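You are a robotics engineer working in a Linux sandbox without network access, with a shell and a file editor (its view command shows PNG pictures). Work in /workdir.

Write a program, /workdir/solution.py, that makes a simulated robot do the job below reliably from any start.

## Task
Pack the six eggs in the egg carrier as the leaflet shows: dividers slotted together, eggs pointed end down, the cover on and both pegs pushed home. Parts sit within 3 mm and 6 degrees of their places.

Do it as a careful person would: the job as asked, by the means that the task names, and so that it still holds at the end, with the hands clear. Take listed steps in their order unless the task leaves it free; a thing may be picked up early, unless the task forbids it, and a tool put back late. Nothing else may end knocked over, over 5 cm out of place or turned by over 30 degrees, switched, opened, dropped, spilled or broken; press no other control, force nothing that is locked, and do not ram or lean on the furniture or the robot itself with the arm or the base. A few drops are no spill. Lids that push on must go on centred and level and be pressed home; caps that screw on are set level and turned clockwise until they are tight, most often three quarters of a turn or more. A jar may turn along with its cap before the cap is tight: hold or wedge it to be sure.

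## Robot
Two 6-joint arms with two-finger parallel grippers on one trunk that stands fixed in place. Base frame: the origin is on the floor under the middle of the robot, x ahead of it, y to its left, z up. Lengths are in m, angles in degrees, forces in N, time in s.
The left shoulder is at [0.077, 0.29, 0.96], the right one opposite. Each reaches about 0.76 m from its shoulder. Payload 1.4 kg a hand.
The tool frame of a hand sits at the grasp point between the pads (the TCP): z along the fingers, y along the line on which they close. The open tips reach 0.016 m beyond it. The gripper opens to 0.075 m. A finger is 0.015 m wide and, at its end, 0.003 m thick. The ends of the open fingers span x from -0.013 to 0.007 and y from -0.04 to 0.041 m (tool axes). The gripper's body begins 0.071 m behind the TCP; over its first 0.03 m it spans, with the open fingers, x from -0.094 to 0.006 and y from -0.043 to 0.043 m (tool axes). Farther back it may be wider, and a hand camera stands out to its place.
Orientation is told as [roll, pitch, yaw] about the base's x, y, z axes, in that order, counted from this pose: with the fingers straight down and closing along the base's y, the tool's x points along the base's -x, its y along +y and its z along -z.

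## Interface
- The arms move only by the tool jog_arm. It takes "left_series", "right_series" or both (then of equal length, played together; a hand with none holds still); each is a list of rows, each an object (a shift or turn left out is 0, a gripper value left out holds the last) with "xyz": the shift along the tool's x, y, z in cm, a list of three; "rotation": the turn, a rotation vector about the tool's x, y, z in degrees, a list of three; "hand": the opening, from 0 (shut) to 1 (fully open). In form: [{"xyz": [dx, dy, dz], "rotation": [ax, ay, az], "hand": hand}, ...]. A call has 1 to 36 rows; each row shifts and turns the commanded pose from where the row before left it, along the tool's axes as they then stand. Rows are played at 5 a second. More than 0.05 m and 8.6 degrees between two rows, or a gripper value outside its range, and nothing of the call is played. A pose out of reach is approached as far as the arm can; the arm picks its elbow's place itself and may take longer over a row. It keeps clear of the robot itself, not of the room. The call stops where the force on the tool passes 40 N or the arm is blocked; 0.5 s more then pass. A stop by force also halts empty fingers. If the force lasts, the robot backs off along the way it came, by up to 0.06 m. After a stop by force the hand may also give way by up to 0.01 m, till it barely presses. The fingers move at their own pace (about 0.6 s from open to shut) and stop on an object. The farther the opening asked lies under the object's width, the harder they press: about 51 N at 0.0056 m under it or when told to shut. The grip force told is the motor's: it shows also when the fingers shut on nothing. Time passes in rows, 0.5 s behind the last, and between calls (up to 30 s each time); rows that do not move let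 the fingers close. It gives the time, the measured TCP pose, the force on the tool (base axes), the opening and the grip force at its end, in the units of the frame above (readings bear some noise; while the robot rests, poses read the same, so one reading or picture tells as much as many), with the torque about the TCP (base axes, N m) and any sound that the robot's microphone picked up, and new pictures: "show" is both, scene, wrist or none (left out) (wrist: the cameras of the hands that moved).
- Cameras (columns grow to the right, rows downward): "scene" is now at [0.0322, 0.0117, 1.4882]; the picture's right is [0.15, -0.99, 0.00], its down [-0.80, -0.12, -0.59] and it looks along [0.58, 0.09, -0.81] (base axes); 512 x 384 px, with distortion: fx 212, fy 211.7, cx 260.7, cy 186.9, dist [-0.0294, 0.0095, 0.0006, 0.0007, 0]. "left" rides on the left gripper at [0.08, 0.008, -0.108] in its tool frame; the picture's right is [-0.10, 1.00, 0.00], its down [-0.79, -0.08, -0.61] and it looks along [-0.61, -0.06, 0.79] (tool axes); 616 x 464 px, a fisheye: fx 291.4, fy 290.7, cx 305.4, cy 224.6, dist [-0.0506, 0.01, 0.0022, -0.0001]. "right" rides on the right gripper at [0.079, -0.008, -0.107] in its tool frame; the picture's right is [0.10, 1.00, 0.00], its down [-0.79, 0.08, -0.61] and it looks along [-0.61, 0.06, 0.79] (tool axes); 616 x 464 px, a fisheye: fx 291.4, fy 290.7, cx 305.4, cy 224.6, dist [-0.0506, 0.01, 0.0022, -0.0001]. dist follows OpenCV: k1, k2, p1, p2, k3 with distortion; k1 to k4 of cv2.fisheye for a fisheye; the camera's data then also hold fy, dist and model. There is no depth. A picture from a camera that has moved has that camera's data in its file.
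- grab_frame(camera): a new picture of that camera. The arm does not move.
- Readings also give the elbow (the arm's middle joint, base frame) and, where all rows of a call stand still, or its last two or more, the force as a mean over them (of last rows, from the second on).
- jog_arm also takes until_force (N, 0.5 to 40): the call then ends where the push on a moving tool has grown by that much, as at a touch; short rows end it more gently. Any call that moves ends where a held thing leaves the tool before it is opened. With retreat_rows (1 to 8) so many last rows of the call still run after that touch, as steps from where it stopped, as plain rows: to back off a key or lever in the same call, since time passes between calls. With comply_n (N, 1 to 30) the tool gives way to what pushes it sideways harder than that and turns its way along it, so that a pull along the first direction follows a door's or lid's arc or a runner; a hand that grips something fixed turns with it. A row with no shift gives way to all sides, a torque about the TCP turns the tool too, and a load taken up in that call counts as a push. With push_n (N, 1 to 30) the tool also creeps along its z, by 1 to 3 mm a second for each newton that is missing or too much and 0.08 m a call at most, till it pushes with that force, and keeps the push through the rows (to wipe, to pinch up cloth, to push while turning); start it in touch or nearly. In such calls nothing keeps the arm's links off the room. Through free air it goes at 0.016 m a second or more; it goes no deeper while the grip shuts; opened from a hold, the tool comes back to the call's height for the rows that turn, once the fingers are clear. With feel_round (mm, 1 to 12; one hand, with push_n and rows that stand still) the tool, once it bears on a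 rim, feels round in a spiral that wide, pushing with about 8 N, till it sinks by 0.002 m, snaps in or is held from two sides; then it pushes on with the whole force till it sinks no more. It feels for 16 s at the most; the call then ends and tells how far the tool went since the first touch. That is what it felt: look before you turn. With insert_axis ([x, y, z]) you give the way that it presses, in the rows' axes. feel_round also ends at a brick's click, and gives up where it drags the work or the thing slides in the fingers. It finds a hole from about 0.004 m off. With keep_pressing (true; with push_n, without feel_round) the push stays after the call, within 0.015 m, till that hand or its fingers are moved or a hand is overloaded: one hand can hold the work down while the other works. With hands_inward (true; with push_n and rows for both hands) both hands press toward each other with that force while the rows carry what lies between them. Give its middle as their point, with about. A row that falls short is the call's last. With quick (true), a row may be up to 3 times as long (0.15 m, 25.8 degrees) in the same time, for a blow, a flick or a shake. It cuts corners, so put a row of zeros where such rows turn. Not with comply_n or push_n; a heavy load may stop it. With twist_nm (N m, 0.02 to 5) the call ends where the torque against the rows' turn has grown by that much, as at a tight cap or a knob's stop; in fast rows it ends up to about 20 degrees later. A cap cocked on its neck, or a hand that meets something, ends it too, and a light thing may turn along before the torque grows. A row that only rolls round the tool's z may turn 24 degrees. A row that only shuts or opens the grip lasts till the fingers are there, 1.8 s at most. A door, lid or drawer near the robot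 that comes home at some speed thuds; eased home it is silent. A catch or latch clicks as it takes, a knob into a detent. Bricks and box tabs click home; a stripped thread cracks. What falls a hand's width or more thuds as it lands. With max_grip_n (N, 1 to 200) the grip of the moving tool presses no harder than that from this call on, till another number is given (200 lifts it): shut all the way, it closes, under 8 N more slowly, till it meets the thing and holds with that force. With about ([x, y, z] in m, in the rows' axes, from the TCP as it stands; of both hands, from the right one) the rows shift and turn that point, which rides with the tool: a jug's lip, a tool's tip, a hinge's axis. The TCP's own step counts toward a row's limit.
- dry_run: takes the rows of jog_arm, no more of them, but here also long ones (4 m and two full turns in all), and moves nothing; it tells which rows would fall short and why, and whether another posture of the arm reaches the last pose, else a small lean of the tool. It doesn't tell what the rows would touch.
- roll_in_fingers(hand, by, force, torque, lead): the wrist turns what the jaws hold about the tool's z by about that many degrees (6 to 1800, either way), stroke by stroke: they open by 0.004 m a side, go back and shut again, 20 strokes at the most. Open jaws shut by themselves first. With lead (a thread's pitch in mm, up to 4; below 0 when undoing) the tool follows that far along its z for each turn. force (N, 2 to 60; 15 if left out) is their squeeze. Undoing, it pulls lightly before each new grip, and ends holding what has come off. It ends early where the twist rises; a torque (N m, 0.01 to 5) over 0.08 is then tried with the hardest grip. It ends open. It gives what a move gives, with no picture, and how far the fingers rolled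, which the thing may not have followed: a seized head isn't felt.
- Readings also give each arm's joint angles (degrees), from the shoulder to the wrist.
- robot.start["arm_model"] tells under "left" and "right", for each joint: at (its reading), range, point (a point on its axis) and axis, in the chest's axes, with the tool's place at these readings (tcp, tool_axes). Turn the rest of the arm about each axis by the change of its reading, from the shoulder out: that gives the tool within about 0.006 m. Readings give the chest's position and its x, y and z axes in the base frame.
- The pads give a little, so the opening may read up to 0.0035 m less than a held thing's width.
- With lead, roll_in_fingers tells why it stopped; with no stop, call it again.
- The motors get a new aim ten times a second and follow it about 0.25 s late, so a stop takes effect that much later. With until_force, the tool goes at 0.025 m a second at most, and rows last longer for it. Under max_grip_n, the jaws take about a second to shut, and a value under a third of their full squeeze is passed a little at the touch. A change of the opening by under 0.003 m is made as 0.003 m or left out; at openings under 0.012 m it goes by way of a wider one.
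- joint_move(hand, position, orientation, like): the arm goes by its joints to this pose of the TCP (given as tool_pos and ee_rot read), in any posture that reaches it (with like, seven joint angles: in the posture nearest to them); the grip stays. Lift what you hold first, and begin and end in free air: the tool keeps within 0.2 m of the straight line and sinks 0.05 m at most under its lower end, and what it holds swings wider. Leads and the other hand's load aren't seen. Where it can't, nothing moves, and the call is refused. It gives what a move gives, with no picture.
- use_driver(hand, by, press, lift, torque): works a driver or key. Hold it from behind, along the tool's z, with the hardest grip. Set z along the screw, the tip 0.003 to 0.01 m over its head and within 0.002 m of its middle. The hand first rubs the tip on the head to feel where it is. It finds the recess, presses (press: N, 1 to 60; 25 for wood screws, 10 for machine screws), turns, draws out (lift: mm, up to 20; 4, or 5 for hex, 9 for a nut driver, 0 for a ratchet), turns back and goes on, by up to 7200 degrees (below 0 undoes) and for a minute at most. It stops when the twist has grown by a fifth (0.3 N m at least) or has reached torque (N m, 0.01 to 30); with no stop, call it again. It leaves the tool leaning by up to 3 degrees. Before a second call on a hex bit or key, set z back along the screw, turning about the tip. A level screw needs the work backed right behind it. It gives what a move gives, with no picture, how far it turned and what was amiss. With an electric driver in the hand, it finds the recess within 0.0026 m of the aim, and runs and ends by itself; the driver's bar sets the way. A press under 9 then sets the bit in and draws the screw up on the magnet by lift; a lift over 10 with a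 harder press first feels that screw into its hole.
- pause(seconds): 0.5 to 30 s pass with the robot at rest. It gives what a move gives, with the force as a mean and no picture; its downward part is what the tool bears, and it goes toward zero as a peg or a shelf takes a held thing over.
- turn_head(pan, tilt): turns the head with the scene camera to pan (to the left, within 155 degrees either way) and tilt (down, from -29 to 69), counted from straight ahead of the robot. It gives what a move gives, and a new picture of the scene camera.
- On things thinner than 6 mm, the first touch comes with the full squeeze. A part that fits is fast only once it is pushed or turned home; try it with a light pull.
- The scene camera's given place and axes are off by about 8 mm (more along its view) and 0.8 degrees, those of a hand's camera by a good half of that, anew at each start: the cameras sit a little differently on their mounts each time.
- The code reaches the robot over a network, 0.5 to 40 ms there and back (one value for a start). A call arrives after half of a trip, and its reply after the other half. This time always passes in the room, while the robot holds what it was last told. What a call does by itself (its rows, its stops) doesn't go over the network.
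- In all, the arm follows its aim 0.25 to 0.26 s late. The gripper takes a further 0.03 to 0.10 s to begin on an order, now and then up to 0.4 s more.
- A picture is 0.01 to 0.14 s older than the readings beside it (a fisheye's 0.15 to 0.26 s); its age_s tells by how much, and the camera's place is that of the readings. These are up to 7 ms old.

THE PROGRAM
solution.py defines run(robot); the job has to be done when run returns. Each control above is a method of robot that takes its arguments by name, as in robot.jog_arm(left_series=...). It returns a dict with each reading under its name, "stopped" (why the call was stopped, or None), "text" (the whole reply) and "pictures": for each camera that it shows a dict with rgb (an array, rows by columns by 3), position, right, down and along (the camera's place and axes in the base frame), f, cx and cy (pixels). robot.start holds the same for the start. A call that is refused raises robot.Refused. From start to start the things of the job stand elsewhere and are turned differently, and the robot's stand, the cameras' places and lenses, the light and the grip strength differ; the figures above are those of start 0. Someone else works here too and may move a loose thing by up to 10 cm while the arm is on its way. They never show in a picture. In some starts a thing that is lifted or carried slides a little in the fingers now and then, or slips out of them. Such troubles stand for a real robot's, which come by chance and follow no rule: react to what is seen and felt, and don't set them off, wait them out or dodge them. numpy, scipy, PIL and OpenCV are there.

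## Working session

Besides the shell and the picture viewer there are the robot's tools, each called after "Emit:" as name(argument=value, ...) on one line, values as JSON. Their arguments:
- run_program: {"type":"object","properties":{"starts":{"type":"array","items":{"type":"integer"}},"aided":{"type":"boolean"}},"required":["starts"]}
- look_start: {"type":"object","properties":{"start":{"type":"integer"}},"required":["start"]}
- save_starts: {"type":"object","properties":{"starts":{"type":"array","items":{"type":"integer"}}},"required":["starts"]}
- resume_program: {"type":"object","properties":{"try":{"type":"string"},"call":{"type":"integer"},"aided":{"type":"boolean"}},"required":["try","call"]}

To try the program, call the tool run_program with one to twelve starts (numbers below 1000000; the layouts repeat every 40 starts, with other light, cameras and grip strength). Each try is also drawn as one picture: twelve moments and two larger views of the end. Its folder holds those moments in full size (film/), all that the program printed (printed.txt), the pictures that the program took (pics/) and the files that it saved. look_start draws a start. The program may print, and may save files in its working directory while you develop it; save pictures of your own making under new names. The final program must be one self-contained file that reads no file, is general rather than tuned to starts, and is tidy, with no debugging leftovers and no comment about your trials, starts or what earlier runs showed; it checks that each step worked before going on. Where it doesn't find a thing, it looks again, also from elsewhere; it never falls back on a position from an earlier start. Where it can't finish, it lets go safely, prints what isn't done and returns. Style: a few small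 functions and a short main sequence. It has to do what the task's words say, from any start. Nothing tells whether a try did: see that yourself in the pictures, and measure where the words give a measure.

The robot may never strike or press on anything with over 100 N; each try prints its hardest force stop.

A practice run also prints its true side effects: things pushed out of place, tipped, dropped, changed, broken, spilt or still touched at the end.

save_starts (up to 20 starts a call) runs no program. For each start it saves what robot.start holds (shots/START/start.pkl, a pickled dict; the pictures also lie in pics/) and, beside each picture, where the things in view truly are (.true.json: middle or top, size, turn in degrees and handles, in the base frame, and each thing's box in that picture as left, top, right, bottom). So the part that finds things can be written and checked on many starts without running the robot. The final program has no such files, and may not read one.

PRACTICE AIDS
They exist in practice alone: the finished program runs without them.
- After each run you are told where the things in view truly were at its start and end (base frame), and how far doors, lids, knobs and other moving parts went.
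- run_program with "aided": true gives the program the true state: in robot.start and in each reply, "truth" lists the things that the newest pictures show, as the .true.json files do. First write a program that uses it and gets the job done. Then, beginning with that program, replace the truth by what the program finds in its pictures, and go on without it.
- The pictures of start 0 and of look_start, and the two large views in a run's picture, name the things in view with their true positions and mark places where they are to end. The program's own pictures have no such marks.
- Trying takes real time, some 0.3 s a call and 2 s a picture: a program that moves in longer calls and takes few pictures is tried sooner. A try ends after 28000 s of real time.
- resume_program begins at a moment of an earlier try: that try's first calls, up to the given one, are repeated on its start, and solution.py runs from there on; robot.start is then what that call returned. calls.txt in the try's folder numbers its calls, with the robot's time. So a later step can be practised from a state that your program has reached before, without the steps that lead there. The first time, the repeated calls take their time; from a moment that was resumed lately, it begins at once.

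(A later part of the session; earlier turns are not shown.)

```bash
cd /workdir; cat src/50_cell.py src/60_survey.py
```

```text
# ---------------------------------------------------------------- looking and planning

def options(*ranges):
    """Every combination of the ranges' values, as one array for each range."""
    return np.array(list(product(*ranges)), float).T


def level(pose, height=0.0):
    """The pose set level at a height over the table, with its place and heading kept."""
    return flat(pose[0, 3], pose[1, 3], heading(pose), height)


def raised(tools, lift):
    """Tool poses drawn back, half upward and half along the fingers."""
    return shift(z=lift / 2) @ tools @ shift(z=-lift / 2)


def bearing(arm, point):
    x, y = np.asarray(point)[:2] - arm.root[:2]
    return np.degrees(np.arctan2(y, x))


def evenly(root, nodes, step):
    """Tool poses along nodes given as joint angles, in rows of at most about that step that start and end gently."""
    fine = np.concatenate([np.linspace(a, b, 12, endpoint=False) for a, b in zip(nodes, nodes[1:])] + [nodes[-1:]])
    tools = forward(root, fine)
    ways = between(tools[:-1], tools[1:])
    length = np.r_[0, np.cumsum(np.maximum(norm(ways[:, :3], axis=1) / step, norm(ways[:, 3:], axis=1) / 6.5) + 1e-9)]
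    ticks = np.linspace(0, 1, int(1.25 * length[-1]) + 3)
    eased = length[-1] * (ticks - 0.1 * np.sin(2 * np.pi * ticks))
    return forward(root, np.stack([np.interp(eased, length, column) for column in fine.T], 1))


class Cell:
    """The two arms and all that is known to stand on the table."""

    def __init__(self, robot):
        self.robot, self.deck = robot, Thing("deck", DECK, np.eye(4))
        self.things, self.carrier, self.wall = [self.deck], None, -450.0
        self.setbacks, self.random = 0, np.random.default_rng(0)
        self.arms = self.left, self.right = Arm(robot, "left"), Arm(robot, "right")

    def other(self, arm):
        return self.right if arm is self.left else self.left

    def all(self, name):
        return [thing for thing in self.things if thing.name == name]

    def free_arms(self):
        return [arm for arm in self.arms if not arm.held]

    def riders(self, bearer):
        return [thing for thing in self.things if thing.bearer is bearer]

    def loose(self, name):
        return [thing for thing in self.all(name) if not thing.seated]

    def vacant(self, name, seats):
        """The seats that none of the things of that name has taken yet."""
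        taken = [thing.local[:3, 3] for thing in self.all(name) if thing.seated]
        return [seat for seat in seats if all(norm(seat[:3, 3] - place) > 20 for place in taken)]

    def look(self, *arms):
        """A picture from each of these arms, taken at rest."""
        reply = self.robot.pause(seconds=0.5)
        for arm in self.arms:
            arm.read(reply)
        return [View(arm, self.robot.grab_frame(camera=arm.side)["pictures"][arm.side], self.other(arm)) for arm in arms]

    def distance(self, points, ignore=()):
        """How far each point is from the nearest thing, up to 40 mm."""
        gaps = np.full(points.shape[:-1], 40.0)
        for thing in self.things:
            if thing not in ignore:
                near = norm(points - thing.middle, axis=-1) < thing.shape.radius + 70
                gaps[near] = np.minimum(gaps[near], thing.distance(points[near]))
        return gaps

    def gap(self, arm, tools, width, ignore=(), load=False):
        """The clearance of the hand (and of its load) at each tool pose, up to 40 mm. An ignored arm is at rest."""
        if len(tools) > 200:
            return np.concatenate([self.gap(arm, some, width, ignore, load) for some in np.array_split(tools, 4)])
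        parts, other = fingers(width) + HOUSINGS, self.other(arm)
        if load and arm.held:
            parts.append(apply(arm.held.local, arm.held.shape.points[::len(arm.held.shape.points) // 60]))
        points, held = apply(tools, np.concatenate(parts)), [hand.held for hand in self.arms if hand in (arm, *ignore)]
        gaps = np.minimum(points[..., 2] - TABLE, self.distance(points, [*ignore, *held])).min(-1)
        (mine, radii), (theirs, _) = arm.spheres(tools), other.spheres(other.rest if other in ignore else other.pose)
        trunk = np.maximum(mine[:, :7, 0] - 70, np.abs(mine[:, :7, 1]) - 400) - radii[:7]
        apart = norm(mine[:, :, None] - theirs, axis=-1) - radii[:, None] - radii
        return np.min([gaps, trunk.min(1), apart.min((1, 2)), (mine[..., 1] - radii - self.wall).min(1)], 0)

    def cost(self, arm, tools, width, ignore=(), rise=0.0):
        """How awkward and how cramped each tool pose is, together with the way to it from that much higher.

        After setbacks chance has a share in it, so that a step is not tried in the same way again.
        """
        costs = np.maximum(arm.strain(tools), arm.strain(raised(tools, rise)))
        able = costs < 1000
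        if able.any():
            gaps = [self.gap(arm, raised(tools[able], up), width, [*ignore, self.other(arm)]) for up in (0, 25, 50)]
            costs[able] += 12 / np.maximum(np.min(gaps, 0) - 0.5, 0.01)
        return costs + 5 * max(self.setbacks - 1, 0) * self.random.random(costs.shape)

    def travel(self, arm, goal, opening=None):
        """Takes the tool to the goal by the lowest way that is clear; a long way leads over the tallest part."""
        start, best = arm.pose, None
        width = max(arm.width, opening or 0)
        for height in (0, 130, 170, 210, 250)[int(norm(between(start, goal)[:2]) > 100):]:
            ends = [[shift(z=up) @ pose for up in np.linspace(0, max(TABLE + height - pose[2, 3], 0), 4)]
                    for pose in (start, goal)]
            nodes = np.clip(inverse(arm.root, np.array(ends[0] + ends[1][::-1]))[0] - arm.offsets, *LIMITS)
            tools = evenly(arm.root, nodes + arm.offsets, 26 if arm.held else 36)
            gaps = self.gap(arm, tools, width, load=True)
            away = np.minimum(*(norm(tools[:, :2, 3] - pose[:2, 3], axis=1) for pose in (start, goal)))
            margin = (gaps - np.minimum(0.5 * away + min(gaps[0], gaps[-1], 20) - 2, 25)).min()
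            if best is None or margin > best[0]:
                best = margin, tools
            if margin >= 0:
                break
        if best[0] < -20:
            raise Failed(f"no clear way for the {arm.side} arm")
        arm.lead = np.zeros(6)
        arm.play(best[1][1:], opening)

    def park(self, arm):
        if norm(between(arm.pose, arm.rest)) > 30:
            self.travel(arm, arm.rest)

    def watch(self, arm, target, azimuth=None, elevation=65, distance=270):
        """Aims a hand's camera at a point, from as near the wished direction and distance as it can."""
        azimuth = bearing(arm, target) if azimuth is None else azimuth
        yaw, up, far = options(azimuth + np.arange(-90, 91, 15), range(25, 91, 8), distance + np.arange(-30, 121, 30))
        tools = shift(*target) @ aimed(yaw, 90 - up) @ shift(z=-far) @ turn("y", 15.0) @ shift(*-arm.mount[:3, 3])
        costs = arm.strain(tools) + 200 / np.maximum(self.gap(arm, tools, 75) - 15, 0.01)
        costs += ((yaw - azimuth) / 25) ** 2 + ((up - elevation) / 12) ** 2 + ((far - distance) / 50) ** 2
        if costs.min() >= 1000:
            raise Failed(f"the {arm.side} camera cannot be aimed there")
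        self.travel(arm, tools[costs.argmin()], None if arm.held else 75)


# ---------------------------------------------------------------- finding the parts

# Where the cameras go to see the whole table: x, y, height, yaw and pitch of the tool, and the opening.
LOOKOUTS = {
    "left": [(290, 420, 260, 0, 12, 75), (370, 400, 250, 0, 30, 20), (400, 160, 260, -10, 32, 45),
             (290, 130, 260, -10, 12, 20)],
    "right": [(280, -130, 260, 0, 10, 75), (400, -110, 260, 5, 34, 20), (400, -310, 250, 0, 34, 45),
              (290, -320, 260, 0, 12, 20)],
}


def scan(cell, arm, turned=0.0):
    """Pictures of an arm's half of the table."""
    cell.park(cell.other(arm))
    views = []
    for x, y, height, yaw, pitch, opening in LOOKOUTS[arm.side]:
        cell.travel(arm, flat(x, y, 0, height) @ aimed(yaw + turned, pitch), None if arm.held else opening)
        views += cell.look(arm)
    return views


def best_views(views, thing):
    return sorted(views, key=lambda view: -view.share(thing) ** 3 / norm(thing.middle - view.eye))


def confirm(views, thing, others, reach, slack):
    """Seeks a thing round its pose in the views that show it best; returns how well the best two agree."""
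    guess, best = thing.pose, (0.0, thing.pose)
    for first in best_views(views, thing)[:2]:
        thing.pose = guess
        score, pose = locate(first, thing, reach, 180, others, slack), thing.pose
        if score > 0.5 and pose[0, 3] > TABLE_EDGE and first.shows(thing, others) > 0.5:
            seconds = [view for view in best_views(views, thing) if view is not first][:2]
            again = [locate(view, thing.copy(), 4 * slack[0], 8, others, slack) for view in seconds]
            best = max(best, ((score + max(again)) / 2, pose), key=lambda option: option[0])
        if best[0] > 0.8:
            break
    thing.pose = best[1]
    return best[0]


def discover(views, name, shape, count, others=(), slack=(3.0, 0.8)):
    """Up to so many things of a shape that the views show, and that are not among the others."""
    found, size = [], min(1.3 * shape.radius, 130)
    for x, y in spots(views, shape, size)[:2 * count + 5]:
        thing = Thing(name, shape, flat(x, y))
        if any(other.shape is not TRAY and other.distance(thing.middle[None])[0] < 3 for other in others):
            continue
        if any(other.shape is TRAY and other.distance(apply(thing.pose, np.zeros((1, 3))))[0] < 1 for other in others):
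            thing.pose = shift(z=EGG_SEAT) @ thing.pose
        found.append((confirm(views, thing, others, 0.6 * size, slack), thing))
        chosen = []
        for score, thing in sorted(found, key=lambda option: -option[0]):
            if score > 0.62 and all(other.distance(thing.middle[None])[0] > 3 for _, other in chosen):
                chosen.append((score, thing))
        if sum(score > 0.8 for score, _ in chosen) >= count:
            break
    return [thing for _, thing in chosen[:count]] if found else []


def calibrate(cell, views, reach, slack):
    """Finds both arms' joint offsets from pictures of the large things; returns whether that went well."""
    sightings, things = [], [thing for thing in cell.things if 50 < thing.shape.radius < 200]
    for view, thing in product(views, things):
        trial = thing.copy()
        if view.share(trial) > 0.6 and norm(trial.middle - view.eye) < 700:
            if locate(view, trial, reach, reach / 4, cell.things, slack) > 0.75:
                sightings.append((view, thing, inv(view.pose) @ trial.pose))
    if len({view.arm for view, _, _ in sightings}) < 2:
        return False
    misfits = fit_offsets([cell.left, cell.right], things, sightings)
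    for view in views:
        view.refresh()
    return np.percentile(misfits, 70) < 4


def find(cell, views, name, shape, count, slack=(3.0, 0.8)):
    """Adds so many things of a shape to the cell; takes more pictures from other angles while some are missing."""
    for turned in (-30, 30, None):
        cell.things += discover(views, name, shape, count - len(cell.all(name)), cell.things, slack)
        if len(cell.all(name)) == count:
            return cell.all(name)[0]
        if turned is None:
            raise Failed(f"{len(cell.all(name))} of {count} found: {name}")
        views += scan(cell, cell.left, turned) + scan(cell, cell.right, turned)


def survey(cell):
    """Calibrates the cameras and the arms, and finds every part."""
    views = []
    for arm in cell.arms:
        own = scan(cell, arm)
        arm.white = measure_table_colour(own)
        fit_mount(arm, own)
        views += own
    for view in views:
        view.refresh()
    cell.carrier = find(cell, views, "carrier", CARRIER, 1, (10, 3))
    for arm in cell.arms[::-1]:
        cell.park(cell.other(arm))
        for azimuth in (-70, 70):
            cell.watch(arm, cell.carrier.middle, bearing(arm, cell.carrier.middle) + azimuth, 80)
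            views += cell.look(arm)
    calibrate(cell, views, 50, (10, 3))
    cell.cover = find(cell, views, "cover", COVER, 1)
    cell.tray = find(cell, views, "tray", TRAY, 1)
    cell.rack = find(cell, views, "rack", FULL_RACK, 1)
    if not calibrate(cell, views, 16, (5, 1.5)):
        raise Failed("the pictures do not agree with the arms' readings")
    cell.rack.shape, cell.wall = RACK, cell.tray.middle[1] - TRAY_TO_WALL
    cell.dividers = [Thing("divider", shape, place, cell.rack) for shape, place in RACK_SLOTS]
    cell.things += cell.dividers
    find(cell, views, "egg", EGG, 6)
    find(cell, views, "peg", PEG, 2)


def look_round(cell, place):
    """Two pictures of a place from the nearer hand that is free."""
    arm = min(cell.free_arms(), key=lambda arm: norm(place - arm.root))
    cell.park(cell.other(arm))
    views = []
    for azimuth in (-30, 30):
        cell.watch(arm, place, bearing(arm, place) + azimuth, 65, 330)
        views += cell.look(arm)
    return views


def is_gone(cell, views, thing):
    """Whether the views show a thing's place clearly, and the thing is not there."""
    views = [view for view in views if norm(thing.middle - view.eye) < 480 and view.shows(thing, cell.things) > 0.75]
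    return bool(views) and all(locate(view, thing.copy(), 12, 8, cell.things, (3, 0.8)) < 0.5 for view in views)


def refind(cell, lost):
    """Seeks a thing that is not where it was, and all else that turns out to be gone: first nearby, then all over."""
    views = look_round(cell, lost.middle)
    if lost.bearer and not is_gone(cell, views, lost):
        return
    missing = [lost] + [thing for thing in cell.things[1:] if thing is not lost and thing.bearer is None
                        and is_gone(cell, views, thing)]
    for turned in (0, 30, None):
        for thing in sorted(missing, key=lambda thing: -thing.shape.radius):
            others = [other for other in cell.things if other not in missing and other.bearer not in missing]
            for found in discover(views, thing.name, thing.shape, 1, others):
                flipped = thing.shape.symmetry == 180 and found.pose[:3, 0] @ thing.pose[:3, 0] < 0
                thing.bearer, thing.local = None, found.pose @ turn("z", 180.0 * flipped)
                missing.remove(thing)
        if lost not in missing:
            return
        if turned is None:
            raise Failed(f"the {lost.name} cannot be found")
        views += [view for arm in cell.arms for view in scan(cell, arm, turned)]
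```

```bash
cd /workdir; cat src/70_handling.py
```

```text
# ---------------------------------------------------------------- picking and putting

PAD = np.array([-2.0, 0.0, 8.0])
CARRIER_DOUBT, COVER_PLAY = np.array([(2, 2, 2, 0.5, 0.5, 1), (1, 1, 0.05, 0.02, 0.02, 0.4)])


class Lost(Failed):
    """A thing is not where it was believed to be."""

    def __init__(self, thing):
        super().__init__(f"the {thing.name} is not where it was")
        self.thing = thing.original


def grips(point, orientations):
    """Tool poses that put the middle of the pads on a point."""
    return shift(*point) @ orientations @ shift(*-PAD)


def shallow(thing, eye):
    """Whether a small thing is seen so flatly that its place on the ground cannot be told."""
    return thing.shape.radius < 30 and (eye - thing.middle)[2] < 0.47 * norm(eye - thing.middle)


def see(cell, view, thing, reach, least=0.5):
    """Updates a thing's pose from a view. What a hand holds can only slide and turn between the pads."""
    start, middle, small = thing.pose, thing.middle, thing.shape.radius < 30
    if isinstance(thing.bearer, Arm):
        plane = thing.bearer.pose @ shift(*PAD) @ turn("x", 90.0)
        score = locate(view, thing, reach, 0 if small else 1.5 * reach, cell.things, (0.4, 0.4), plane)
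        if thing.shape is PEG and score < 0.7:
            twin = thing.copy()
            turned = locate(view, twin, reach, 25, cell.things, (0.4, 0.4), plane)
            score, thing.pose = (turned, twin.pose) if turned > score + 0.1 else (score, thing.pose)
    elif shallow(thing, view.eye):
        score = locate(view, thing, reach, 0, cell.things, frame=shift(*middle - view.eye) @ view.pose)
    else:
        slack = max(reach / 4 * small, 1.5), 0.4
        score = locate(view, thing, reach, 30 * reach / thing.shape.radius, cell.things, slack)
    if score < least:
        thing.pose = start
        raise Lost(thing)
    if small:
        doubt_distance(cell, view, thing, middle, score)


def doubt_distance(cell, view, thing, before, score):
    """One picture tells a small thing's distance badly, so a large change of that is kept only if it fits better."""
    found, moved, ray = thing.pose, thing.middle - before, (thing.middle - view.eye) / norm(thing.middle - view.eye)
    most = 0.7 + 2 * norm(np.cross(moved, ray))
    thing.pose = shift(*ray * (np.clip(moved @ ray, -most, most) - moved @ ray)) @ found
    if view.agreement(thing, cell.things) < score - 0.15:
        thing.pose = found


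def hidden(blocker, thing, pose, eye):
    """How much of a thing at a pose lies behind the blocker."""
    sights = apply(pose @ shift(*thing.shape.middle), corners((-10, -10, -10), (10, 10, 20), (2, 2, 2)))
    return blocker.hides(sights, eye).mean()


def picking_cost(cell, arm, thing, grasps, opening):
    """What each grasp costs. The hand should not reach far past the thing, where the leaflet leans."""
    tools = thing.pose @ grasps
    x, _, z = np.moveaxis(apply(tools, np.concatenate(fingers(opening) + HOUSINGS)[::3]), -1, 0)
    beyond = (x - 0.45 * (z - TABLE)).max(-1) - max(thing.middle[0] + 30, cell.tray.middle[0] + 150)
    unseen = np.array([hidden(cell.deck, thing, thing.pose, eye) for eye in (tools @ arm.mount)[:, :3, 3]])
    return cell.cost(arm, tools, opening, [thing.original], 40) + np.maximum(beyond, 0) / 3 + 40 * unseen


def choose(cell, arm, thing, grasps, seats, openings, penalty=0.0):
    """The cheapest grasp and seat in the carrier for a thing, after their cost. Both are relative poses.

    The penalty may depend on the seat (rows) and the grasp (columns).
    """
    if arm.held:
        grasps, costs = inv(thing.local)[None], np.zeros((len(seats), 1))
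    else:
        costs = np.zeros((len(seats), 1)) + picking_cost(cell, arm, thing, grasps, openings[0]) + penalty
    able = costs < costs.min() + 25
    tools = cell.carrier.pose @ seats[:, None] @ grasps
    costs[able] += cell.cost(arm, tools[able], openings[1], [thing.original], 50)
    for i, j in zip(*np.nonzero(able & (costs < costs[able].min() + 5))):
        costs[i, j] += 5 * hidden(cell.carrier, thing, cell.carrier.pose @ seats[i], (tools[i, j] @ arm.mount)[:3, 3])
    seat, grasp = np.unravel_index(np.where(able, costs, np.inf).argmin(), costs.shape)
    return costs[seat, grasp], arm, grasps[grasp], seats[seat]


def cheapest(plans, thing):
    cost, *plan = min(plans, key=lambda plan: plan[0])
    if cost >= 1000:
        raise Failed(f"the {thing.name} or its place is out of reach")
    return plan


def approach(cell, arm, thing, grasp, opening):
    """Brings the open fingers round a thing, guided by the hand's camera."""
    landmark = thing.bearer if thing.name == "divider" and thing.bearer else thing
    cell.park(cell.other(arm))
    if shallow(thing, (thing.pose @ grasp @ arm.mount)[:3, 3]):
        cell.watch(arm, thing.middle, None, 55, 210)
        see(cell, *cell.look(arm), thing, 22)
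    cell.travel(arm, raised(thing.pose @ grasp, 50.0), opening)
    see(cell, *cell.look(arm), landmark, 22, 0.4)
    if arm.strain(thing.pose @ grasp) > 30:
        raise Failed(f"the {thing.name} is farther off than it seemed")
    for lift in (22.0, 0.0, 0.0, 0.0):
        arm.slide(raised(thing.pose @ grasp, lift), within=0.6 + lift / 20)
        see(cell, *cell.look(arm), landmark, 6, 0.35)
        miss = norm((inv(thing.pose @ grasp) @ arm.pose)[:3, 3] * (0.5, 1, 0.5))
        if miss < 0.9:
            break
    if miss > 3:
        raise Failed(f"the fingers do not get round the {thing.name}")


def grab(arm, thing, grasp, widths, force):
    """Closes the fingers on a thing that is between them; they have to end up between the two widths apart."""
    opening = arm.width
    arm.relax()
    arm.shut(force)
    if not widths[0] < arm.width < widths[1]:
        withdraw(arm, max(opening, 16))
        raise Lost(thing)
    thing.origin = thing.bearer, thing.local
    arm.hold(thing, widths[0])
    thing.local = shift(y=-apply(thing.local @ grasp, PAD[None])[0, 1]) @ thing.local
    thing.local = squared(thing.local) if thing.shape is not EGG else thing.local


def take(cell, arm, thing, grasp, widths, force, opening):
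    approach(cell, arm, thing, grasp, opening)
    grab(arm, thing, grasp, widths, force)


def squared(local):
    """A flat-sided thing's pose in the hand once the pads have turned it parallel to them."""
    axes = np.concatenate([local[:3, :3].T, -local[:3, :3].T])
    axis = axes[axes[:, 1].argmax()]
    twist = Rotation.align_vectors([(0, 1, 0)], [axis])[0].as_rotvec(degrees=True)
    return shift(*PAD) @ to_pose(np.r_[0, 0, 0, twist]) @ shift(*-PAD) @ local


def withdraw(arm, opening, bearer=None, lift=45.0):
    """Lets go and lifts the hand clear."""
    arm.relax()
    arm.open(opening, bearer)
    arm.slide(shift(z=lift) @ arm.pose, step=7, tries=0)


def put_back(cell, arm):
    """Sets the held thing down where it was taken from; a divider goes into the rack's nearest slot."""
    thing = arm.held
    bearer, place = (cell.rack, RACK_SLOTS[0][1]) if thing.name == "divider" else thing.origin
    goal = Thing(thing.name, thing.shape, place, bearer).pose @ inv(thing.local)
    cell.park(cell.other(arm))
    cell.travel(arm, shift(z=45.0) @ goal)
    arm.slide(goal, step=4, most=6)
    withdraw(arm, arm.width + 9)
    thing.bearer, thing.local = bearer, place


def find_posts(cell, view):
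    """Refines the covered carrier's pose by its posts, which have some play in the cover's slots."""
    fit([view], {cell.carrier: (cell.carrier.pose, CARRIER_DOUBT)}, cell.things)
    posts = Thing("posts", CARRIER, cell.carrier.pose)
    fit([view], {posts: (posts.pose, COVER_PLAY)}, cell.things)
    cell.carrier.pose = posts.pose


def inspect(cell, arm, thing, observer, reach):
    """Sees where the carrier stands and how a thing sits; the observer's camera adds a view from the side."""
    carrier, views = cell.carrier, cell.look(*filter(None, (arm, observer)))
    first, second = (thing, carrier) if thing.shape is COVER else (carrier, thing)
    see(cell, views[0], first, reach, 0.4)
    if carrier.shape is COVERED:
        find_posts(cell, views[0])
    freedom = {thing: (thing.pose, np.full(6, reach / 16 if observer else 0.2))}
    if carrier.shape is CARRIER:
        freedom = {carrier: (carrier.pose, CARRIER_DOUBT), **freedom}
    if observer:
        twin = first.copy()
        locate(views[1], twin, 10, 2, cell.things, (2.5, 0.7))
        views[1].pose = first.pose @ inv(twin.pose) @ views[1].pose
        freedom[views[1]] = carrier.pose, np.repeat([2, 0.5], 3)
    if len(views[-1].outline(second, cell.things)[0]) > 30:
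        if reach > 5 or views[-1].agreement(second, cell.things) < 0.4:
            see(cell, views[-1], second, reach, 0.3)
    fit(views, freedom, cell.things)


def follow(cell, arm, goals, observer):
    """Takes the held thing through goals that are relative to the carrier. Backs out if it is blocked."""
    thing, passed = arm.held, []

    def tool_for(goal):
        return cell.carrier.pose @ goal @ inv(thing.local)

    try:
        for goal in goals:
            arm.slide(tool_for(goal), step=4, within=0.6, most=8)
            inspect(cell, arm, thing, observer, 5)
            error = between(arm.pose, tool_for(goal))
            if max(norm(error[:3]), norm(error[3:])) > 4:
                break
            passed.append(goal)
    finally:
        if len(passed) < len(goals):
            arm.relax()
            for goal in passed[::-1] or goals[:1]:
                arm.slide(tool_for(goal), tries=0)
    return len(passed) == len(goals)


def put(cell, arm, seat, way, opening, observer=None, doubt=(0.0, 0.0, 0.0)):
    """Seats the held thing. The seat is relative to the carrier, and the way to it is a list of offsets from the seat.

    If the thing is blocked, the way is tried again a little to either side, by steps of the doubt.
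    """
    thing = arm.held
    cell.park(cell.other(arm))
    cell.travel(arm, shift(z=15.0) @ cell.carrier.pose @ seat @ way[0] @ inv(thing.local))
    if observer:
        cell.watch(observer, thing.middle - (0, 0, 30), None, 35, 250)
    for side in (0, 1, -1, 2, -2) if any(doubt) else (0, 0):
        inspect(cell, arm, thing, observer, 16)
        if follow(cell, arm, seat @ shift(*side * np.array(doubt)) @ np.array(way), observer):
            return withdraw(arm, opening, cell.carrier)
    raise Failed(f"the {thing.name} does not go into its place")


def sits(thing, seat, arm):
    """Whether a thing is in its seat as far as the arm's camera can tell, that is, across its line of sight."""
    centre = shift(*thing.shape.middle)
    error = to_step(inv(seat @ centre) @ thing.local @ centre)
    error *= (thing.name != "divider", 1, 1, 1, 1, thing.shape is not EGG)
    ray = (inv(thing.pose @ centre) @ arm.pose @ arm.mount)[:3, 3]
    error /= 2 if thing.shape is EGG else 1
    return norm(np.cross(error[:3], ray / norm(ray))) < 2.8 and norm(error[:3]) < 7 and norm(error[3:]) < 5


def approve(cell, arm, thing, seat, observer=None):
    """Marks a thing as done once a camera has seen it in its seat; looks from other sides while that is in doubt."""
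    judge = observer or arm
    for turned in (0, -40, 40):
        if turned:
            arm, observer = judge, None
            cell.park(cell.other(arm))
            cell.watch(arm, thing.middle, bearing(arm, thing.middle) + turned, 55, 220)
        try:
            inspect(cell, arm, thing, observer, 8)
        except Lost as lost:
            if lost.thing is not thing or turned > 0:
                raise
            continue
        if sits(thing, seat, judge):
            thing.seated, thing.local = True, seat
            return
    raise Failed(f"the {thing.name} does not sit right")
```

```bash
cd /workdir; cat src/80_steps.py src/90_main.py
```

```text
# ---------------------------------------------------------------- the steps of the job

def drag_plans(cell):
    """Ways for the carrier (as poses, with a cost) to a free place between the tray and the cover, lying crosswise."""
    carrier, (tray_x, tray_y, _) = cell.carrier, cell.tray.middle
    start = np.r_[carrier.pose[:2, 3], heading(carrier.pose)]
    outline = carrier.shape.points[carrier.shape.points[:, 2] < 45][::6] + (0, 0, 5)
    ticks, plans = np.linspace(0, 1, 25)[:, None], []
    for dx, dy, yaw in product((0, 25), (0, 25, 50), (-115, -90, -65, 65, 90, 115)):
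        way = np.array([max(tray_x - 35, 330) + dx, max(tray_y + 240, 0) + dy, yaw]) - start
        way[2] = (way[2] + 180) % 360 - 180
        for pace in ((1, 1, 1), (0.5, 0.5, 2.5), (2, 0.4, 2), (0.4, 2, 2), (2, 2, 0.5))[:5 * (abs(way[2]) < 110)]:
            poses = flat(*(start + way * ticks ** np.array(pace)).T)
            gaps = cell.distance(apply(poses, outline), [carrier, *cell.riders(carrier)]).min(1)
            cost = 60 / max(gaps[3:].min() - 4, 0.01) + (dx + dy) / 15 + abs(abs(yaw) - 90) / 8 + abs(way[2]) / 60
            plans.append((cost + 0.2 * (pace != (1, 1, 1)), poses))
    return sorted(plans, key=lambda plan: plan[0])[:12]


def plan_drag(cell):
    """The best arm, grasp of a post, the post's width in that grasp and way for the carrier."""
    best = (1000, None)
    for (cost, poses), arm, end, yaw in product(drag_plans(cell), cell.free_arms(), (98, -98), range(0, 360, 90)):
        for pitch in (0, 15, 28, 40):
            grasp, width = grips((end, 0, 92), aimed(yaw, pitch)), 10 if yaw % 180 else 28
            total = cost + pitch / 20 + arm.strain(np.r_[poses, shift(z=55.0) @ poses[[0, -1]]] @ grasp).max()
            if total < best[0]:
                best = total, (arm, grasp, width, poses)
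    if best[1] is None:
        raise Failed("the carrier cannot be brought within reach")
    return best[1]


def bring_carrier(cell):
    """Slides the carrier by a post to where both hands reach all of it."""
    arm, grasp, width, poses = plan_drag(cell)
    if norm(between(poses[0], poses[-1]) * (1, 1, 1, 0, 0, 2)) < 30:
        return
    take(cell, arm, cell.carrier, grasp, (width - 4, width + 2), 40, width + 26)
    height = shift(z=cell.carrier.pose[2, 3] - TABLE)
    for pose in poses[2::2]:
        arm.slide(height @ pose @ inv(cell.carrier.local), step=12, tries=0, most=20)
    withdraw(arm, width + 26)
    cell.carrier.pose = level(cell.carrier.pose)
    see(cell, *cell.look(arm), cell.carrier, 16)


def either_way(seat):
    return seat @ turn("z", np.array([0.0, 180.0]))


def divider_way(cell, divider):
    """The way into a divider's seat. The long one swings in past the posts; a short one enters one groove first."""
    if divider.shape is LONG:
        across = np.sign(np.sin(2 * np.radians(heading(cell.carrier.pose) - bearing(cell.right, cell.carrier.middle))))
        return shift(z=np.array([45, 29, 29, -1.5])) @ turn("z", across * np.array([35, 15, 0, 0.0]))
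    x, z, tilt = np.array([(-2.5, 36, 6), (-2.5, 25.5, 6), (0.7, 25.5, 6), (0.5, 17, 0), (0, -1.5, 0)]).T
    return shift(x, 0, z) @ turn("y", tilt)


def plan_divider(cell, divider, seat):
    """The tool's way out of the rack (relative to the divider there), the divider's pose in the hand, and its seat.

    Far dividers are only reached with the hand rolled. One that cannot lean that far jams in its slot,
    so it is swung up about the rack's edge till its overhanging corner prises it out against the table.
    """
    arm, asides = cell.left, (0,) if divider.shape is LONG else (14, -14)
    yaw, pitch, roll, aside = options((0, 180), (0, 10, 20), range(-26, 27), asides)
    lean, hinge = np.clip(roll, -SLOT_PLAY, SLOT_PLAY), shift(-44.4 * np.sign(aside))
    swing, held = -39 * np.sign(aside) * (roll != lean), grips((aside, 0, 21), aimed(0, pitch, roll - lean))
    ways = np.array([turn("z", yaw) @ turn("x", lean) @ shift(z=lift) @ hinge @ turn("y", swing * i / 12) @ inv(hinge) @ held
                     for i, lift in [(i, 0) for i in range(13)] + [(12, lift) for lift in range(4, 37, 4)]])
    upright = turn("z", yaw) @ grips((aside, 0, 21), aimed(0, pitch))
    costs = arm.strain(divider.pose @ ways).max(0) + cell.cost(arm, divider.pose @ ways[12], 3, [divider])
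    seats, entry = cell.carrier.pose @ either_way(seat), divider_way(cell, divider)[0] @ turn("y", 4.0)
    costs = costs + 1.5 * np.abs(roll) + np.abs(swing) / 5 + pitch / 5 + [
        cell.cost(arm, flip @ upright, 14, [divider], 60) + arm.strain(flip @ entry @ upright) / 2 for flip in seats]
    flip, best = np.unravel_index(costs.argmin(), costs.shape)
    return cheapest([(costs.min(), ways[:, best], inv(upright[best]), either_way(seat)[flip])], divider)


def draw_divider(cell, arm, divider, way, in_hand):
    """Takes a divider out of the rack. The fingers come down nearly shut, so that they cannot catch the rails."""
    approach(cell, arm, divider, shift(z=5.0) @ way[0], 22)
    arm.open(8)
    arm.slide(divider.pose @ way[0], step=3, tries=3)
    way = divider.pose @ way
    grab(arm, divider, inv(divider.pose) @ way[0], (0.8, 5.8), 12)
    divider.local = in_hand
    arm.play(shift(*arm.pose[:3, 3] - way[0, :3, 3]) @ way)
    if arm.has_dropped(40):
        raise Lost(divider)


def fit_divider(cell):
    """Takes the next divider from the rack and slots it into the carrier."""
    slot, divider = next((slot, divider) for slot, divider in enumerate(cell.dividers) if not divider.seated)
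    arm, (way, in_hand, seat) = cell.left, plan_divider(cell, divider, DIVIDER_SEATS[slot])
    if not arm.held:
        draw_divider(cell, arm, divider, way, in_hand)
    put(cell, arm, seat, divider_way(cell, divider), 14, cell.right, (0.6, 0.8, 0))
    approve(cell, arm, divider, seat, cell.right)


def egg_opening(cell, egg):
    return 51 if egg.bearer is cell.carrier else 60


def plan_egg(cell, arm, egg, cup):
    plans, seats, opening = [], cup @ turn("z", np.arange(0, 360, 7.5)), egg_opening(cell, egg)
    yaw = bearing(arm, egg.middle) - heading(egg.pose) + np.arange(-90, 91, 7.5)
    for pitch in (12, 22, 30, 37, 43):
        grasps = grips((0, 0, 31), aimed(yaw, pitch)) @ shift(-1.5, 0, -3.0)
        costs = picking_cost(cell, arm, egg, grasps, opening)
        plans.append(choose(cell, arm, egg, grasps[[costs.argmin()]], seats, (opening, 49), pitch / 15))
    return min(plans, key=lambda plan: plan[0])


def pack_egg(cell):
    """Stands an egg in the farthest empty cup as it stood before, pointed end down."""
    cup = max(cell.vacant("egg", EGG_SEATS), key=lambda cup: norm((cell.carrier.pose @ cup)[:3, 3] - cell.right.root))
    loose = [egg for egg in cell.loose("egg") if egg.bearer] or cell.loose("egg")
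    eggs = {arm: min(loose, key=lambda egg: norm(egg.middle - arm.root) + norm(egg.middle - cell.carrier.middle))
            for arm in [arm for arm in cell.arms if arm.held] or cell.arms}
    arm, grasp, seat = cheapest([plan_egg(cell, arm, egg, cup) for arm, egg in eggs.items()], loose[0])
    egg, way = eggs[arm], shift(z=np.array([42, 12, 0.0]))
    if not arm.held:
        take(cell, arm, egg, grasp, (38, 46), 12, egg_opening(cell, egg))
        arm.slide(shift(z=20.0) @ arm.pose, step=7, tries=0)
    put(cell, arm, seat, way, 51)
    approve(cell, arm, egg, seat)


def leaning_eggs(cell):
    """The eggs that lean in their cups, each with its pose there, as both cameras see them from straight above."""
    carrier, views, leaning = cell.carrier, [], []
    for arm, turned in ((cell.right, 60), (cell.left, -60)):
        cell.park(cell.other(arm))
        cell.watch(arm, carrier.middle, bearing(arm, carrier.middle) + turned, 90, 210)
        view, before = *cell.look(arm), carrier.pose
        see(cell, view, carrier, 16)
        fit([view], {carrier: (carrier.pose, CARRIER_DOUBT)}, cell.things)
        for earlier in views:
            earlier.pose = carrier.pose @ inv(before) @ earlier.pose
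        views.append(view)
    for egg in cell.all("egg"):
        twin = egg.copy()
        for _ in range(2):
            fit(views, {twin: (egg.pose @ shift(z=EGG_PIVOT), np.array([0.1, 0.1, 0.1, 8, 8, 0.01]))}, cell.things)
        if max(view.agreement(twin, cell.things) for view in views) < 0.35:
            egg.seated = False
            raise Lost(egg)
        if (inv(carrier.pose) @ twin.pose)[2, 2] < np.cos(np.radians(4.2)):
            leaning.append((egg, inv(carrier.pose) @ twin.pose))
    return leaning


def straighten_eggs(cell):
    """Takes up each egg that leans, and stands it upright."""
    while cell.loose("egg"):
        pack_egg(cell)
    for _ in range(4):
        leaning = leaning_eggs(cell)
        if not leaning:
            return
        for egg, pose in leaning:
            egg.seated, egg.local = False, pose
            pack_egg(cell)


def plan_cover(cell):
    yaw, pitch = options((0, 180), (0, 10, 20, -10))
    grasps, seats = grips((0, 0, 46), aimed(yaw, pitch)), either_way(COVER_SEAT)
    return cheapest([choose(cell, cell.left, cell.cover, grasps, seats, (40, 35), np.abs(pitch) / 10)], cell.cover)


def fit_cover(cell):
    """Lowers the cover over the posts."""
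    arm, grasp, seat = plan_cover(cell)
    if not arm.held:
        take(cell, arm, cell.cover, grasp, (12, 18), 45, 40)
        arm.slide(shift(z=25.0) @ arm.pose, tries=0)
    put(cell, arm, seat, shift(z=np.array([66, 40, 33, 22, -1.0])), 35, cell.right, (1.3, 0, 0))
    approve(cell, arm, cell.cover, seat, cell.right)
    cell.carrier.shape = COVERED
    cell.things = [thing for thing in cell.things if thing.bearer is not cell.carrier]


def peg_grasps(askew, pitches):
    """Grasps of a peg's head, across it or lengthwise above the shank, and a penalty for each."""
    side, askew, pitch = options((0, 90, 180, 270), askew, pitches)
    lengthwise = side % 180 > 0
    height = 3.5 + 5.5 * lengthwise + 10 * np.sin(np.radians(pitch)) + 7.6 * np.cos(np.radians(pitch))
    grasps = grips((-17 + lengthwise, 0, height), aimed(side + askew, pitch))
    return grasps, 2 * lengthwise + np.abs(askew) / 4 + (pitch / 20) ** 2


def plan_entry(cell, peg, entry):
    grasps, penalty = peg_grasps((0,), (0, 12, 22))
    arms = [peg.bearer] if peg.bearer in cell.arms else cell.arms
    return min((choose(cell, arm, peg, grasps, entry[None], (34, 24), penalty) for arm in arms), key=lambda plan: plan[0])


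def plan_relay(cell, peg, entry):
    """A way to lay the peg on the cover such that one of the hands can put it in from there."""
    x, y, yaw = options((-50, 50), (-42, 42), range(0, 360, 30))
    seats = shift(x, y, 78.0) @ turn("z", yaw)
    grasps, penalty = peg_grasps((0, -14, 14, -28, 28), (0, 12, 22, 32, 42, 51))
    later = np.array([[plan_entry(cell, peg.copy(cell.carrier.pose @ seat @ inv(peg.pose)), entry)[0]] for seat in seats])
    arms = [peg.bearer] if peg.bearer in cell.arms else cell.arms
    return min((choose(cell, arm, peg, grasps, seats, (38, 26), penalty + later) for arm in arms), key=lambda plan: plan[0])


def enter_peg(cell, peg, entry):
    """Puts a peg's tip through a post. One that lies awkwardly is first laid on the cover and taken anew."""
    for relay in (True, False)[int(plan_entry(cell, peg, entry)[0] < 20):]:
        plan = plan_relay if relay else plan_entry
        arm, grasp, seat = cheapest([plan(cell, peg, entry)], peg)
        if not arm.held:
            take(cell, arm, peg, grasp, (10, 20), 25, 36)
            arm.slide(raised(arm.pose, 25.0), step=7, tries=0)
            arm, _, seat = cheapest([plan(cell, peg, entry)], peg)
        way = [(0, 14), (0, 0.5)] if relay else [(-24, 12), (-22, 0.5), (-10, 0.3), (0, 0)]
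        put(cell, arm, seat, [shift(x, 0, z) for x, z in way], arm.width + 8, None, (0, 0.7, 0.3))
        inspect(cell, arm, peg, None, 8)


def plan_pinch(cell, peg, home):
    yaw, pitch = options((90, 270), (0, 10, 20, 30))
    height = 14 + 10 * np.sin(np.radians(pitch)) + 7.6 * np.cos(np.radians(pitch))
    pinches = home @ grips((-15, 0, height), aimed(yaw, pitch))
    costs = np.array([cell.cost(arm, cell.carrier.pose @ pinches, 74, [peg], 45) + pitch / 10 for arm in cell.arms])
    arm, best = np.unravel_index(costs.argmin(), costs.shape)
    return cheapest([(costs.min(), cell.arms[arm], pinches[best])], peg)


def push_peg_home(cell, peg, home):
    """Squeezes the peg's head against its post, so that the carrier is not pushed about."""
    arm, pinch = plan_pinch(cell, peg, home)
    for _ in range(3):
        approach(cell, arm, cell.carrier, pinch, 75)
        arm.shut(60)
        span = arm.width
        withdraw(arm, span + 20)
        if 24 < span < 29.5:
            peg.local = home
            return approve(cell, arm, peg, home)
        pinch = shift(z=2.0 if span > 24 else -2.0) @ pinch
    raise Lost(peg)


def fit_peg(cell):
    """Puts the next peg into the post that suits it best, and pushes it home."""
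    peg = min(cell.loose("peg"), key=lambda peg: (peg.bearer is None, norm(peg.middle - cell.right.root)))
    seats = cell.vacant("peg", PEG_SEATS)
    begun = [seat for seat in seats if norm(between(cell.carrier.pose @ seat @ shift(-9.0), peg.pose) * (1, 1, 1, 0.5, 0.5, 0.5)) < 14]
    seat = begun[0] if begun else min(seats, key=lambda seat: plan_entry(cell, peg, seat @ shift(-15.0))[0])
    if peg.bearer in cell.arms or not begun:
        enter_peg(cell, peg, seat @ shift(-15.0))
    push_peg_home(cell, peg, seat)


def check_pegs(cell):
    """Looks at both pegs once more, and pushes home one that has crept out."""
    while cell.loose("peg"):
        fit_peg(cell)
    for peg in cell.all("peg"):
        arm, seat = min(cell.arms, key=lambda arm: norm(peg.middle - arm.root)), peg.local
        cell.park(cell.other(arm))
        cell.watch(arm, cell.carrier.middle + (peg.middle - cell.carrier.middle) / 2, None, 80, 230)
        peg.seated = False
        inspect(cell, arm, peg, None, 12)
        if sits(peg, seat, arm):
            peg.seated, peg.local = True, seat
        else:
            fit_peg(cell)


# ---------------------------------------------------------------- the job

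STEPS = [("finding the parts", survey), ("bringing the carrier near", bring_carrier),
         *[(f"divider {n} of 3", fit_divider) for n in (1, 2, 3)], *[(f"egg {n} of 6", pack_egg) for n in range(1, 7)],
         ("standing the eggs upright", straighten_eggs), ("the cover", fit_cover),
         *[(f"peg {n} of 2", fit_peg) for n in (1, 2)], ("checking the pegs", check_pegs)]


def clear_hands(cell):
    """Lifts the hands off whatever they touch. Returns the thing that one of them has lost or let go, if any."""
    lost = None
    for arm in cell.arms:
        if arm.has_dropped() or (arm.held and arm.held is cell.carrier):
            lost = arm.held
            withdraw(arm, arm.width + 12)
            fall(lost)
        elif arm.pose[2, 3] < TABLE + 130:
            arm.relax()
            arm.slide(raised(arm.pose, 40.0), step=7, tries=0)
    return lost


def fall(thing):
    """Supposes that a thing has fallen straight down, or back into its place if that is near."""
    place = Thing(thing.name, thing.shape, thing.origin[1], thing.origin[0])
    near = norm((place.middle - thing.middle)[:2]) < 25
    thing.bearer, thing.local = thing.origin if near else (None, level(thing.pose))


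def recover(cell, trouble):
    """Finds out anew where things are. A thing that has been held through several setbacks is set down."""
    lost = clear_hands(cell) or (trouble.thing if isinstance(trouble, Lost) else None)
    for arm in cell.arms:
        if arm.held and cell.setbacks % 3 == 0:
            put_back(cell, arm)
    if lost and lost.bearer not in cell.arms:
        refind(cell, lost)
    if lost and lost is cell.carrier:
        bring_carrier(cell)


def complete(cell, step):
    """Does a step; after trouble it looks again and takes the step up from where things then are."""
    trouble = None
    for cell.setbacks in range(8):
        try:
            if trouble:
                recover(cell, trouble)
            return step(cell)
        except (Failed, cell.robot.Refused) as new:
            trouble = new
    raise Failed(trouble)


def finish(cell):
    """Sets down whatever is still held and takes the hands away."""
    clear_hands(cell)
    for arm in sorted(cell.arms, key=lambda arm: arm.held is None):
        if arm.held:
            put_back(cell, arm)
        cell.park(arm)


def run(robot):
    cell, left = Cell(robot), list(STEPS)
    try:
        while left:
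            complete(cell, left[0][1])
            left.pop(0)
    except Failed as trouble:
        print(f"Not done: {', '.join(name for name, _ in left)} ({trouble}).")
    try:
        complete(cell, finish)
    except Failed as trouble:
        print(f"The hands are not clear ({trouble}).")
```

```bash
cd /workdir; cat dev/harness.py dev/job_full.py dev/mk.sh dev/ld.py dev/lg.sh; echo ----; cat dev/job.py; ls; ls tries 2>/dev/null | tail -30
```

```text
"""Dev harness: runs the real code with logging, overlays and checkpoints."""
import lib,os,pickle,time,traceback,sys
from lib import *
from rec import Recorder
SH={k:getattr(lib,k) for k in('CARRIER','COVER','PEG','TRAY','EGG','LONG','SHORT','DECK','RACK','COVERED')}
class P(pickle.Pickler):
    def persistent_id(s,o):
        if isinstance(o,Recorder):return 'robot'
        for k,v in SH.items():
            if o is v:return k
class U(pickle.Unpickler):
    robot=None
    def persistent_load(s,k):return s.robot if k=='robot' else SH[k]
R=None;depth=0;IM=[]
def n():return len(R.log)
LOG=None
def log(*a):
    global LOG
    if LOG is None:LOG=open('log.txt','w')
    print('%4d'%n(),'  '*depth,*a,file=LOG,flush=True)
def f3(v):return '['+' '.join('%.1f'%x for x in v)+']'
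def note(*a):print(n(),*a)
def checkpoint(cell,name):
    with open(f'ck_{name}.pkl','wb') as f:P(f).dump(cell)
    log('CHECKPOINT',name)
def wrap(name,after=None,before=None,obj=lib):
    fn=getattr(obj,name)
    def w(*a,**k):
        global depth
        st=before(*a,**k) if before else None
        depth+=1
        try:r=fn(*a,**k)
        except Failed as e:
            depth-=1
            if not hasattr(e,'told'):e.told=1;log('FAILED in',name,':',e);note(STEP[0],'/',name,':',e)
            raise
        depth-=1
        if after:after(st,r,*a,**k)
        return r
    setattr(obj,name,w)
last={};STEP=['']
def instrument():
    loc=lib.locate
    def locate(view,thing,*a,**k):
        r=loc(view,thing,*a,**k);last['score']=r;last['pose']=thing.pose;return r
    lib.locate=locate
    see=lib.see
    def see2(cell,view,thing,*a,**k):
        p=thing.pose
        try:return see(cell,view,thing,*a,**k)
        finally:
            t=thing.copy();t.pose=last['pose']
            log('see',view.arm.side[0],thing.name,'%.2f'%last['score'],'moved',f3(between(p,t.pose)))
            im=draw(view,[t],cell.things,sc=1.0,text='%d %s %.2f'%(n(),thing.name,last['score']))
            os.makedirs('dbg',exist_ok=True);Image.fromarray(im).save('dbg/%04d_%s_%s.jpg'%(n(),view.arm.side[0],thing.name),quality=88)
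    lib.see=see2
    wrap('slide',lambda st,r,arm,goal,*a,**k:log('slide',arm.side[0],'%d calls'%(n()-st[0]),'way',f3(between(st[1],goal)[:3]),'err',f3(between(goal,arm.pose)),'lead',f3(arm.lead[:3])),lambda arm,*a,**k:(n(),arm.pose),lib.Arm)
    wrap('shut',lambda st,r,arm,*a,**k:log('shut',arm.side[0],'%.1f'%arm.width),None,lib.Arm)
    wrap('travel',lambda st,r,cell,arm,goal,*a,**k:log('travel',arm.side[0],f3(goal[:3,3]),'q',arm.joints.round()),None,lib.Cell)
    wrap('inspect',lambda st,r,cell,arm,t,*a,**k:log('=>',t.name,f3((inv(cell.carrier.pose)@t.pose)[:3,3]),'ypr',f3(Rotation.from_matrix((inv(cell.carrier.pose)@t.pose)[:3,:3]).as_euler('ZYX',degrees=True)),*(('grip',f3(t.local[:3,3])) if arm.held else ()),'F',f3(R.log[-3 if R.log[-2][0]=='grab_frame' else -2][2][arm.side+'_force'])))
    wrap('leaning_eggs',lambda st,r,cell:(log('LEANING',[round(np.degrees(np.arccos(p[2,2])),1) for e,p in r]),r and note('leaning',[round(float(np.degrees(np.arccos(p[2,2]))),1) for e,p in r])))
    for nm in('approach','put','refind','approve','push_peg_home','recover','bring_carrier','put_back'):
        if hasattr(lib,nm):wrap(nm,None,lambda *a,nm=nm,**k:log(nm.upper(),*[x.name for x in a if isinstance(x,Thing)]))
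def patch(cell):
    if not hasattr(cell,'wall'):
        cell.wall,cell.setbacks,cell.random=cell.tray.middle[1]-TRAY_TO_WALL,0,np.random.default_rng(0)
        for a in cell.arms:a.rest=shift(260,420 if a.side=='left' else -320,990)@aimed(0,10);a.force=12
        for t in cell.things:t.origin=None
    if cell.cover.seated:cell.carrier.shape=COVERED
    return cell
def main(robot,body,resume=None):
    global R
    R=Recorder(robot);instrument();t=time.process_time()
    try:
        if resume:
            u=U(open(resume,'rb'));u.robot=R;cell=patch(u.load())
            cell.rack.shape=RACK;cell.things+=[d for d in cell.dividers if d not in cell.things and not cell.cover.seated]
            if not hasattr(cell,'deck'):cell.deck=Thing('deck',DECK,np.eye(4));cell.things.append(cell.deck)
        else:cell=None
        body(R,cell)
    except Exception as e:traceback.print_exc(file=LOG);print("EXC",repr(e))
    finally:R.save();print('cpu %.0f'%(time.process_time()-t))
import lib,harness as H
from lib import *
UPTO=16
def body(robot,cell):
    if cell is None:cell=Cell(robot);cell.at=0
    try:
      while cell.at<min(len(STEPS),UPTO):
        name,step=STEPS[cell.at];H.log('#####',name);H.STEP[0]=name;lib.complete(cell,step);cell.at+=1
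        if cell.at==1:H.log(*[t.name[:3]+H.f3(t.pose[:3,3]) for t in cell.things])
        H.checkpoint(cell,str(cell.at))
    except Failed as e:print('NOT DONE',name,e)
    H.log('##### finish');H.STEP[0]='finish';lib.complete(cell,finish)
#!/bin/bash
# mk.sh [run ck]: writes the dev wrapper; prints the call to resume from
R=None
if [ -n "$1" ]; then R="'/workdir/runs/$1/ck_$2.pkl'"
python3 - <<P
import pickle
d='/workdir/runs/$1/';n=int([l for l in open(d+'log.txt') if l.rstrip().endswith('CHECKPOINT $2')][0].split()[0])
print('resume call',n+len(open(d+'calls.txt').readlines())-len(pickle.load(open(d+'rec.pkl','rb'))[1]))
P
fi
cat > /workdir/solution.py <<F
import sys;sys.path.insert(0,'/workdir/dev')
def run(robot):
    import harness,job
    harness.main(robot,job.body,$R)
F
from lib import *
import harness as H
def load(run,ck):
    u=H.U(open(f'/workdir/runs/{run}/ck_{ck}.pkl','rb'));u.robot=None;return H.patch(u.load())
def views(run,cell,want=None):
    r=Replay(f'/workdir/runs/{run}');V={};k=len(r.files)-sum(len(d['pictures']) for n,kw,d in r.log)
    for i,(n,kw,d) in enumerate(r.log):
        if 'left_width' in d:cell.left.read(d);cell.right.read(d)
        for c,p in d['pictures'].items():
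            if want is None or i+1 in want:
                p=dict(p,rgb=np.array(Image.open(r.files[k]).convert('RGB')));a=getattr(cell,c);V[i+1]=View(a,p,cell.other(a));V[i+1].truth=d.get('truth')
            k+=1
    return V
#!/bin/bash
# lg.sh run from [to]: the log between two call numbers
awk -v a=$2 -v b=${3:-99999} '$1+0>=a && $1+0<=b && $1 ~ /^[0-9]+$/' /workdir/runs/$1/log.txt | grep -v CHEAPEST | sed 's/  */ /g; s/-0\.0/0/g; s/0\.0/0/g' | cut -c1-140
----
import lib,harness as H
from lib import *
def body(robot,cell):
    arm=cell.right
    def rel():
        d=robot.log[-1][2];T=min((t for t in d['truth'] if 'brown' in t['name']),key=lambda t:norm(np.array(t['centre'])*1000-arm.pose[:3,3]))
        return apply(inv(arm.pose),np.array([T['centre']])*1000)[0].round(),T['tilt']
    for i in range(6):
        egg=min([e for e in cell.loose('egg')],key=lambda e:norm(e.middle-arm.root))
        g=grips((0,0,31),aimed(bearing(arm,egg.middle)-heading(egg.pose),22))@shift(-1.5,0,-3.0)
        take(cell,arm,egg,g,(38,46),24,60);home=arm.pose;r=[rel()]
        arm.slide(shift(z=20.0)@arm.pose,step=7,tries=0);r.append(rel())
        goal=flat(330,-290,0,40)@grips((0,0,31),aimed(0,22))@shift(-1.5,0,-3.0)
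        try:
            cell.travel(arm,goal);r.append(rel());cell.travel(arm,shift(z=30.)@home);r.append(rel());arm.slide(home)
        except Failed as e:print(e);r.append(rel())
        print(i,*r);withdraw(arm,60);egg.seated=True
    cell.park(arm)
dev
pics
runs
shots
solution.py
src
start0
tab.py
```

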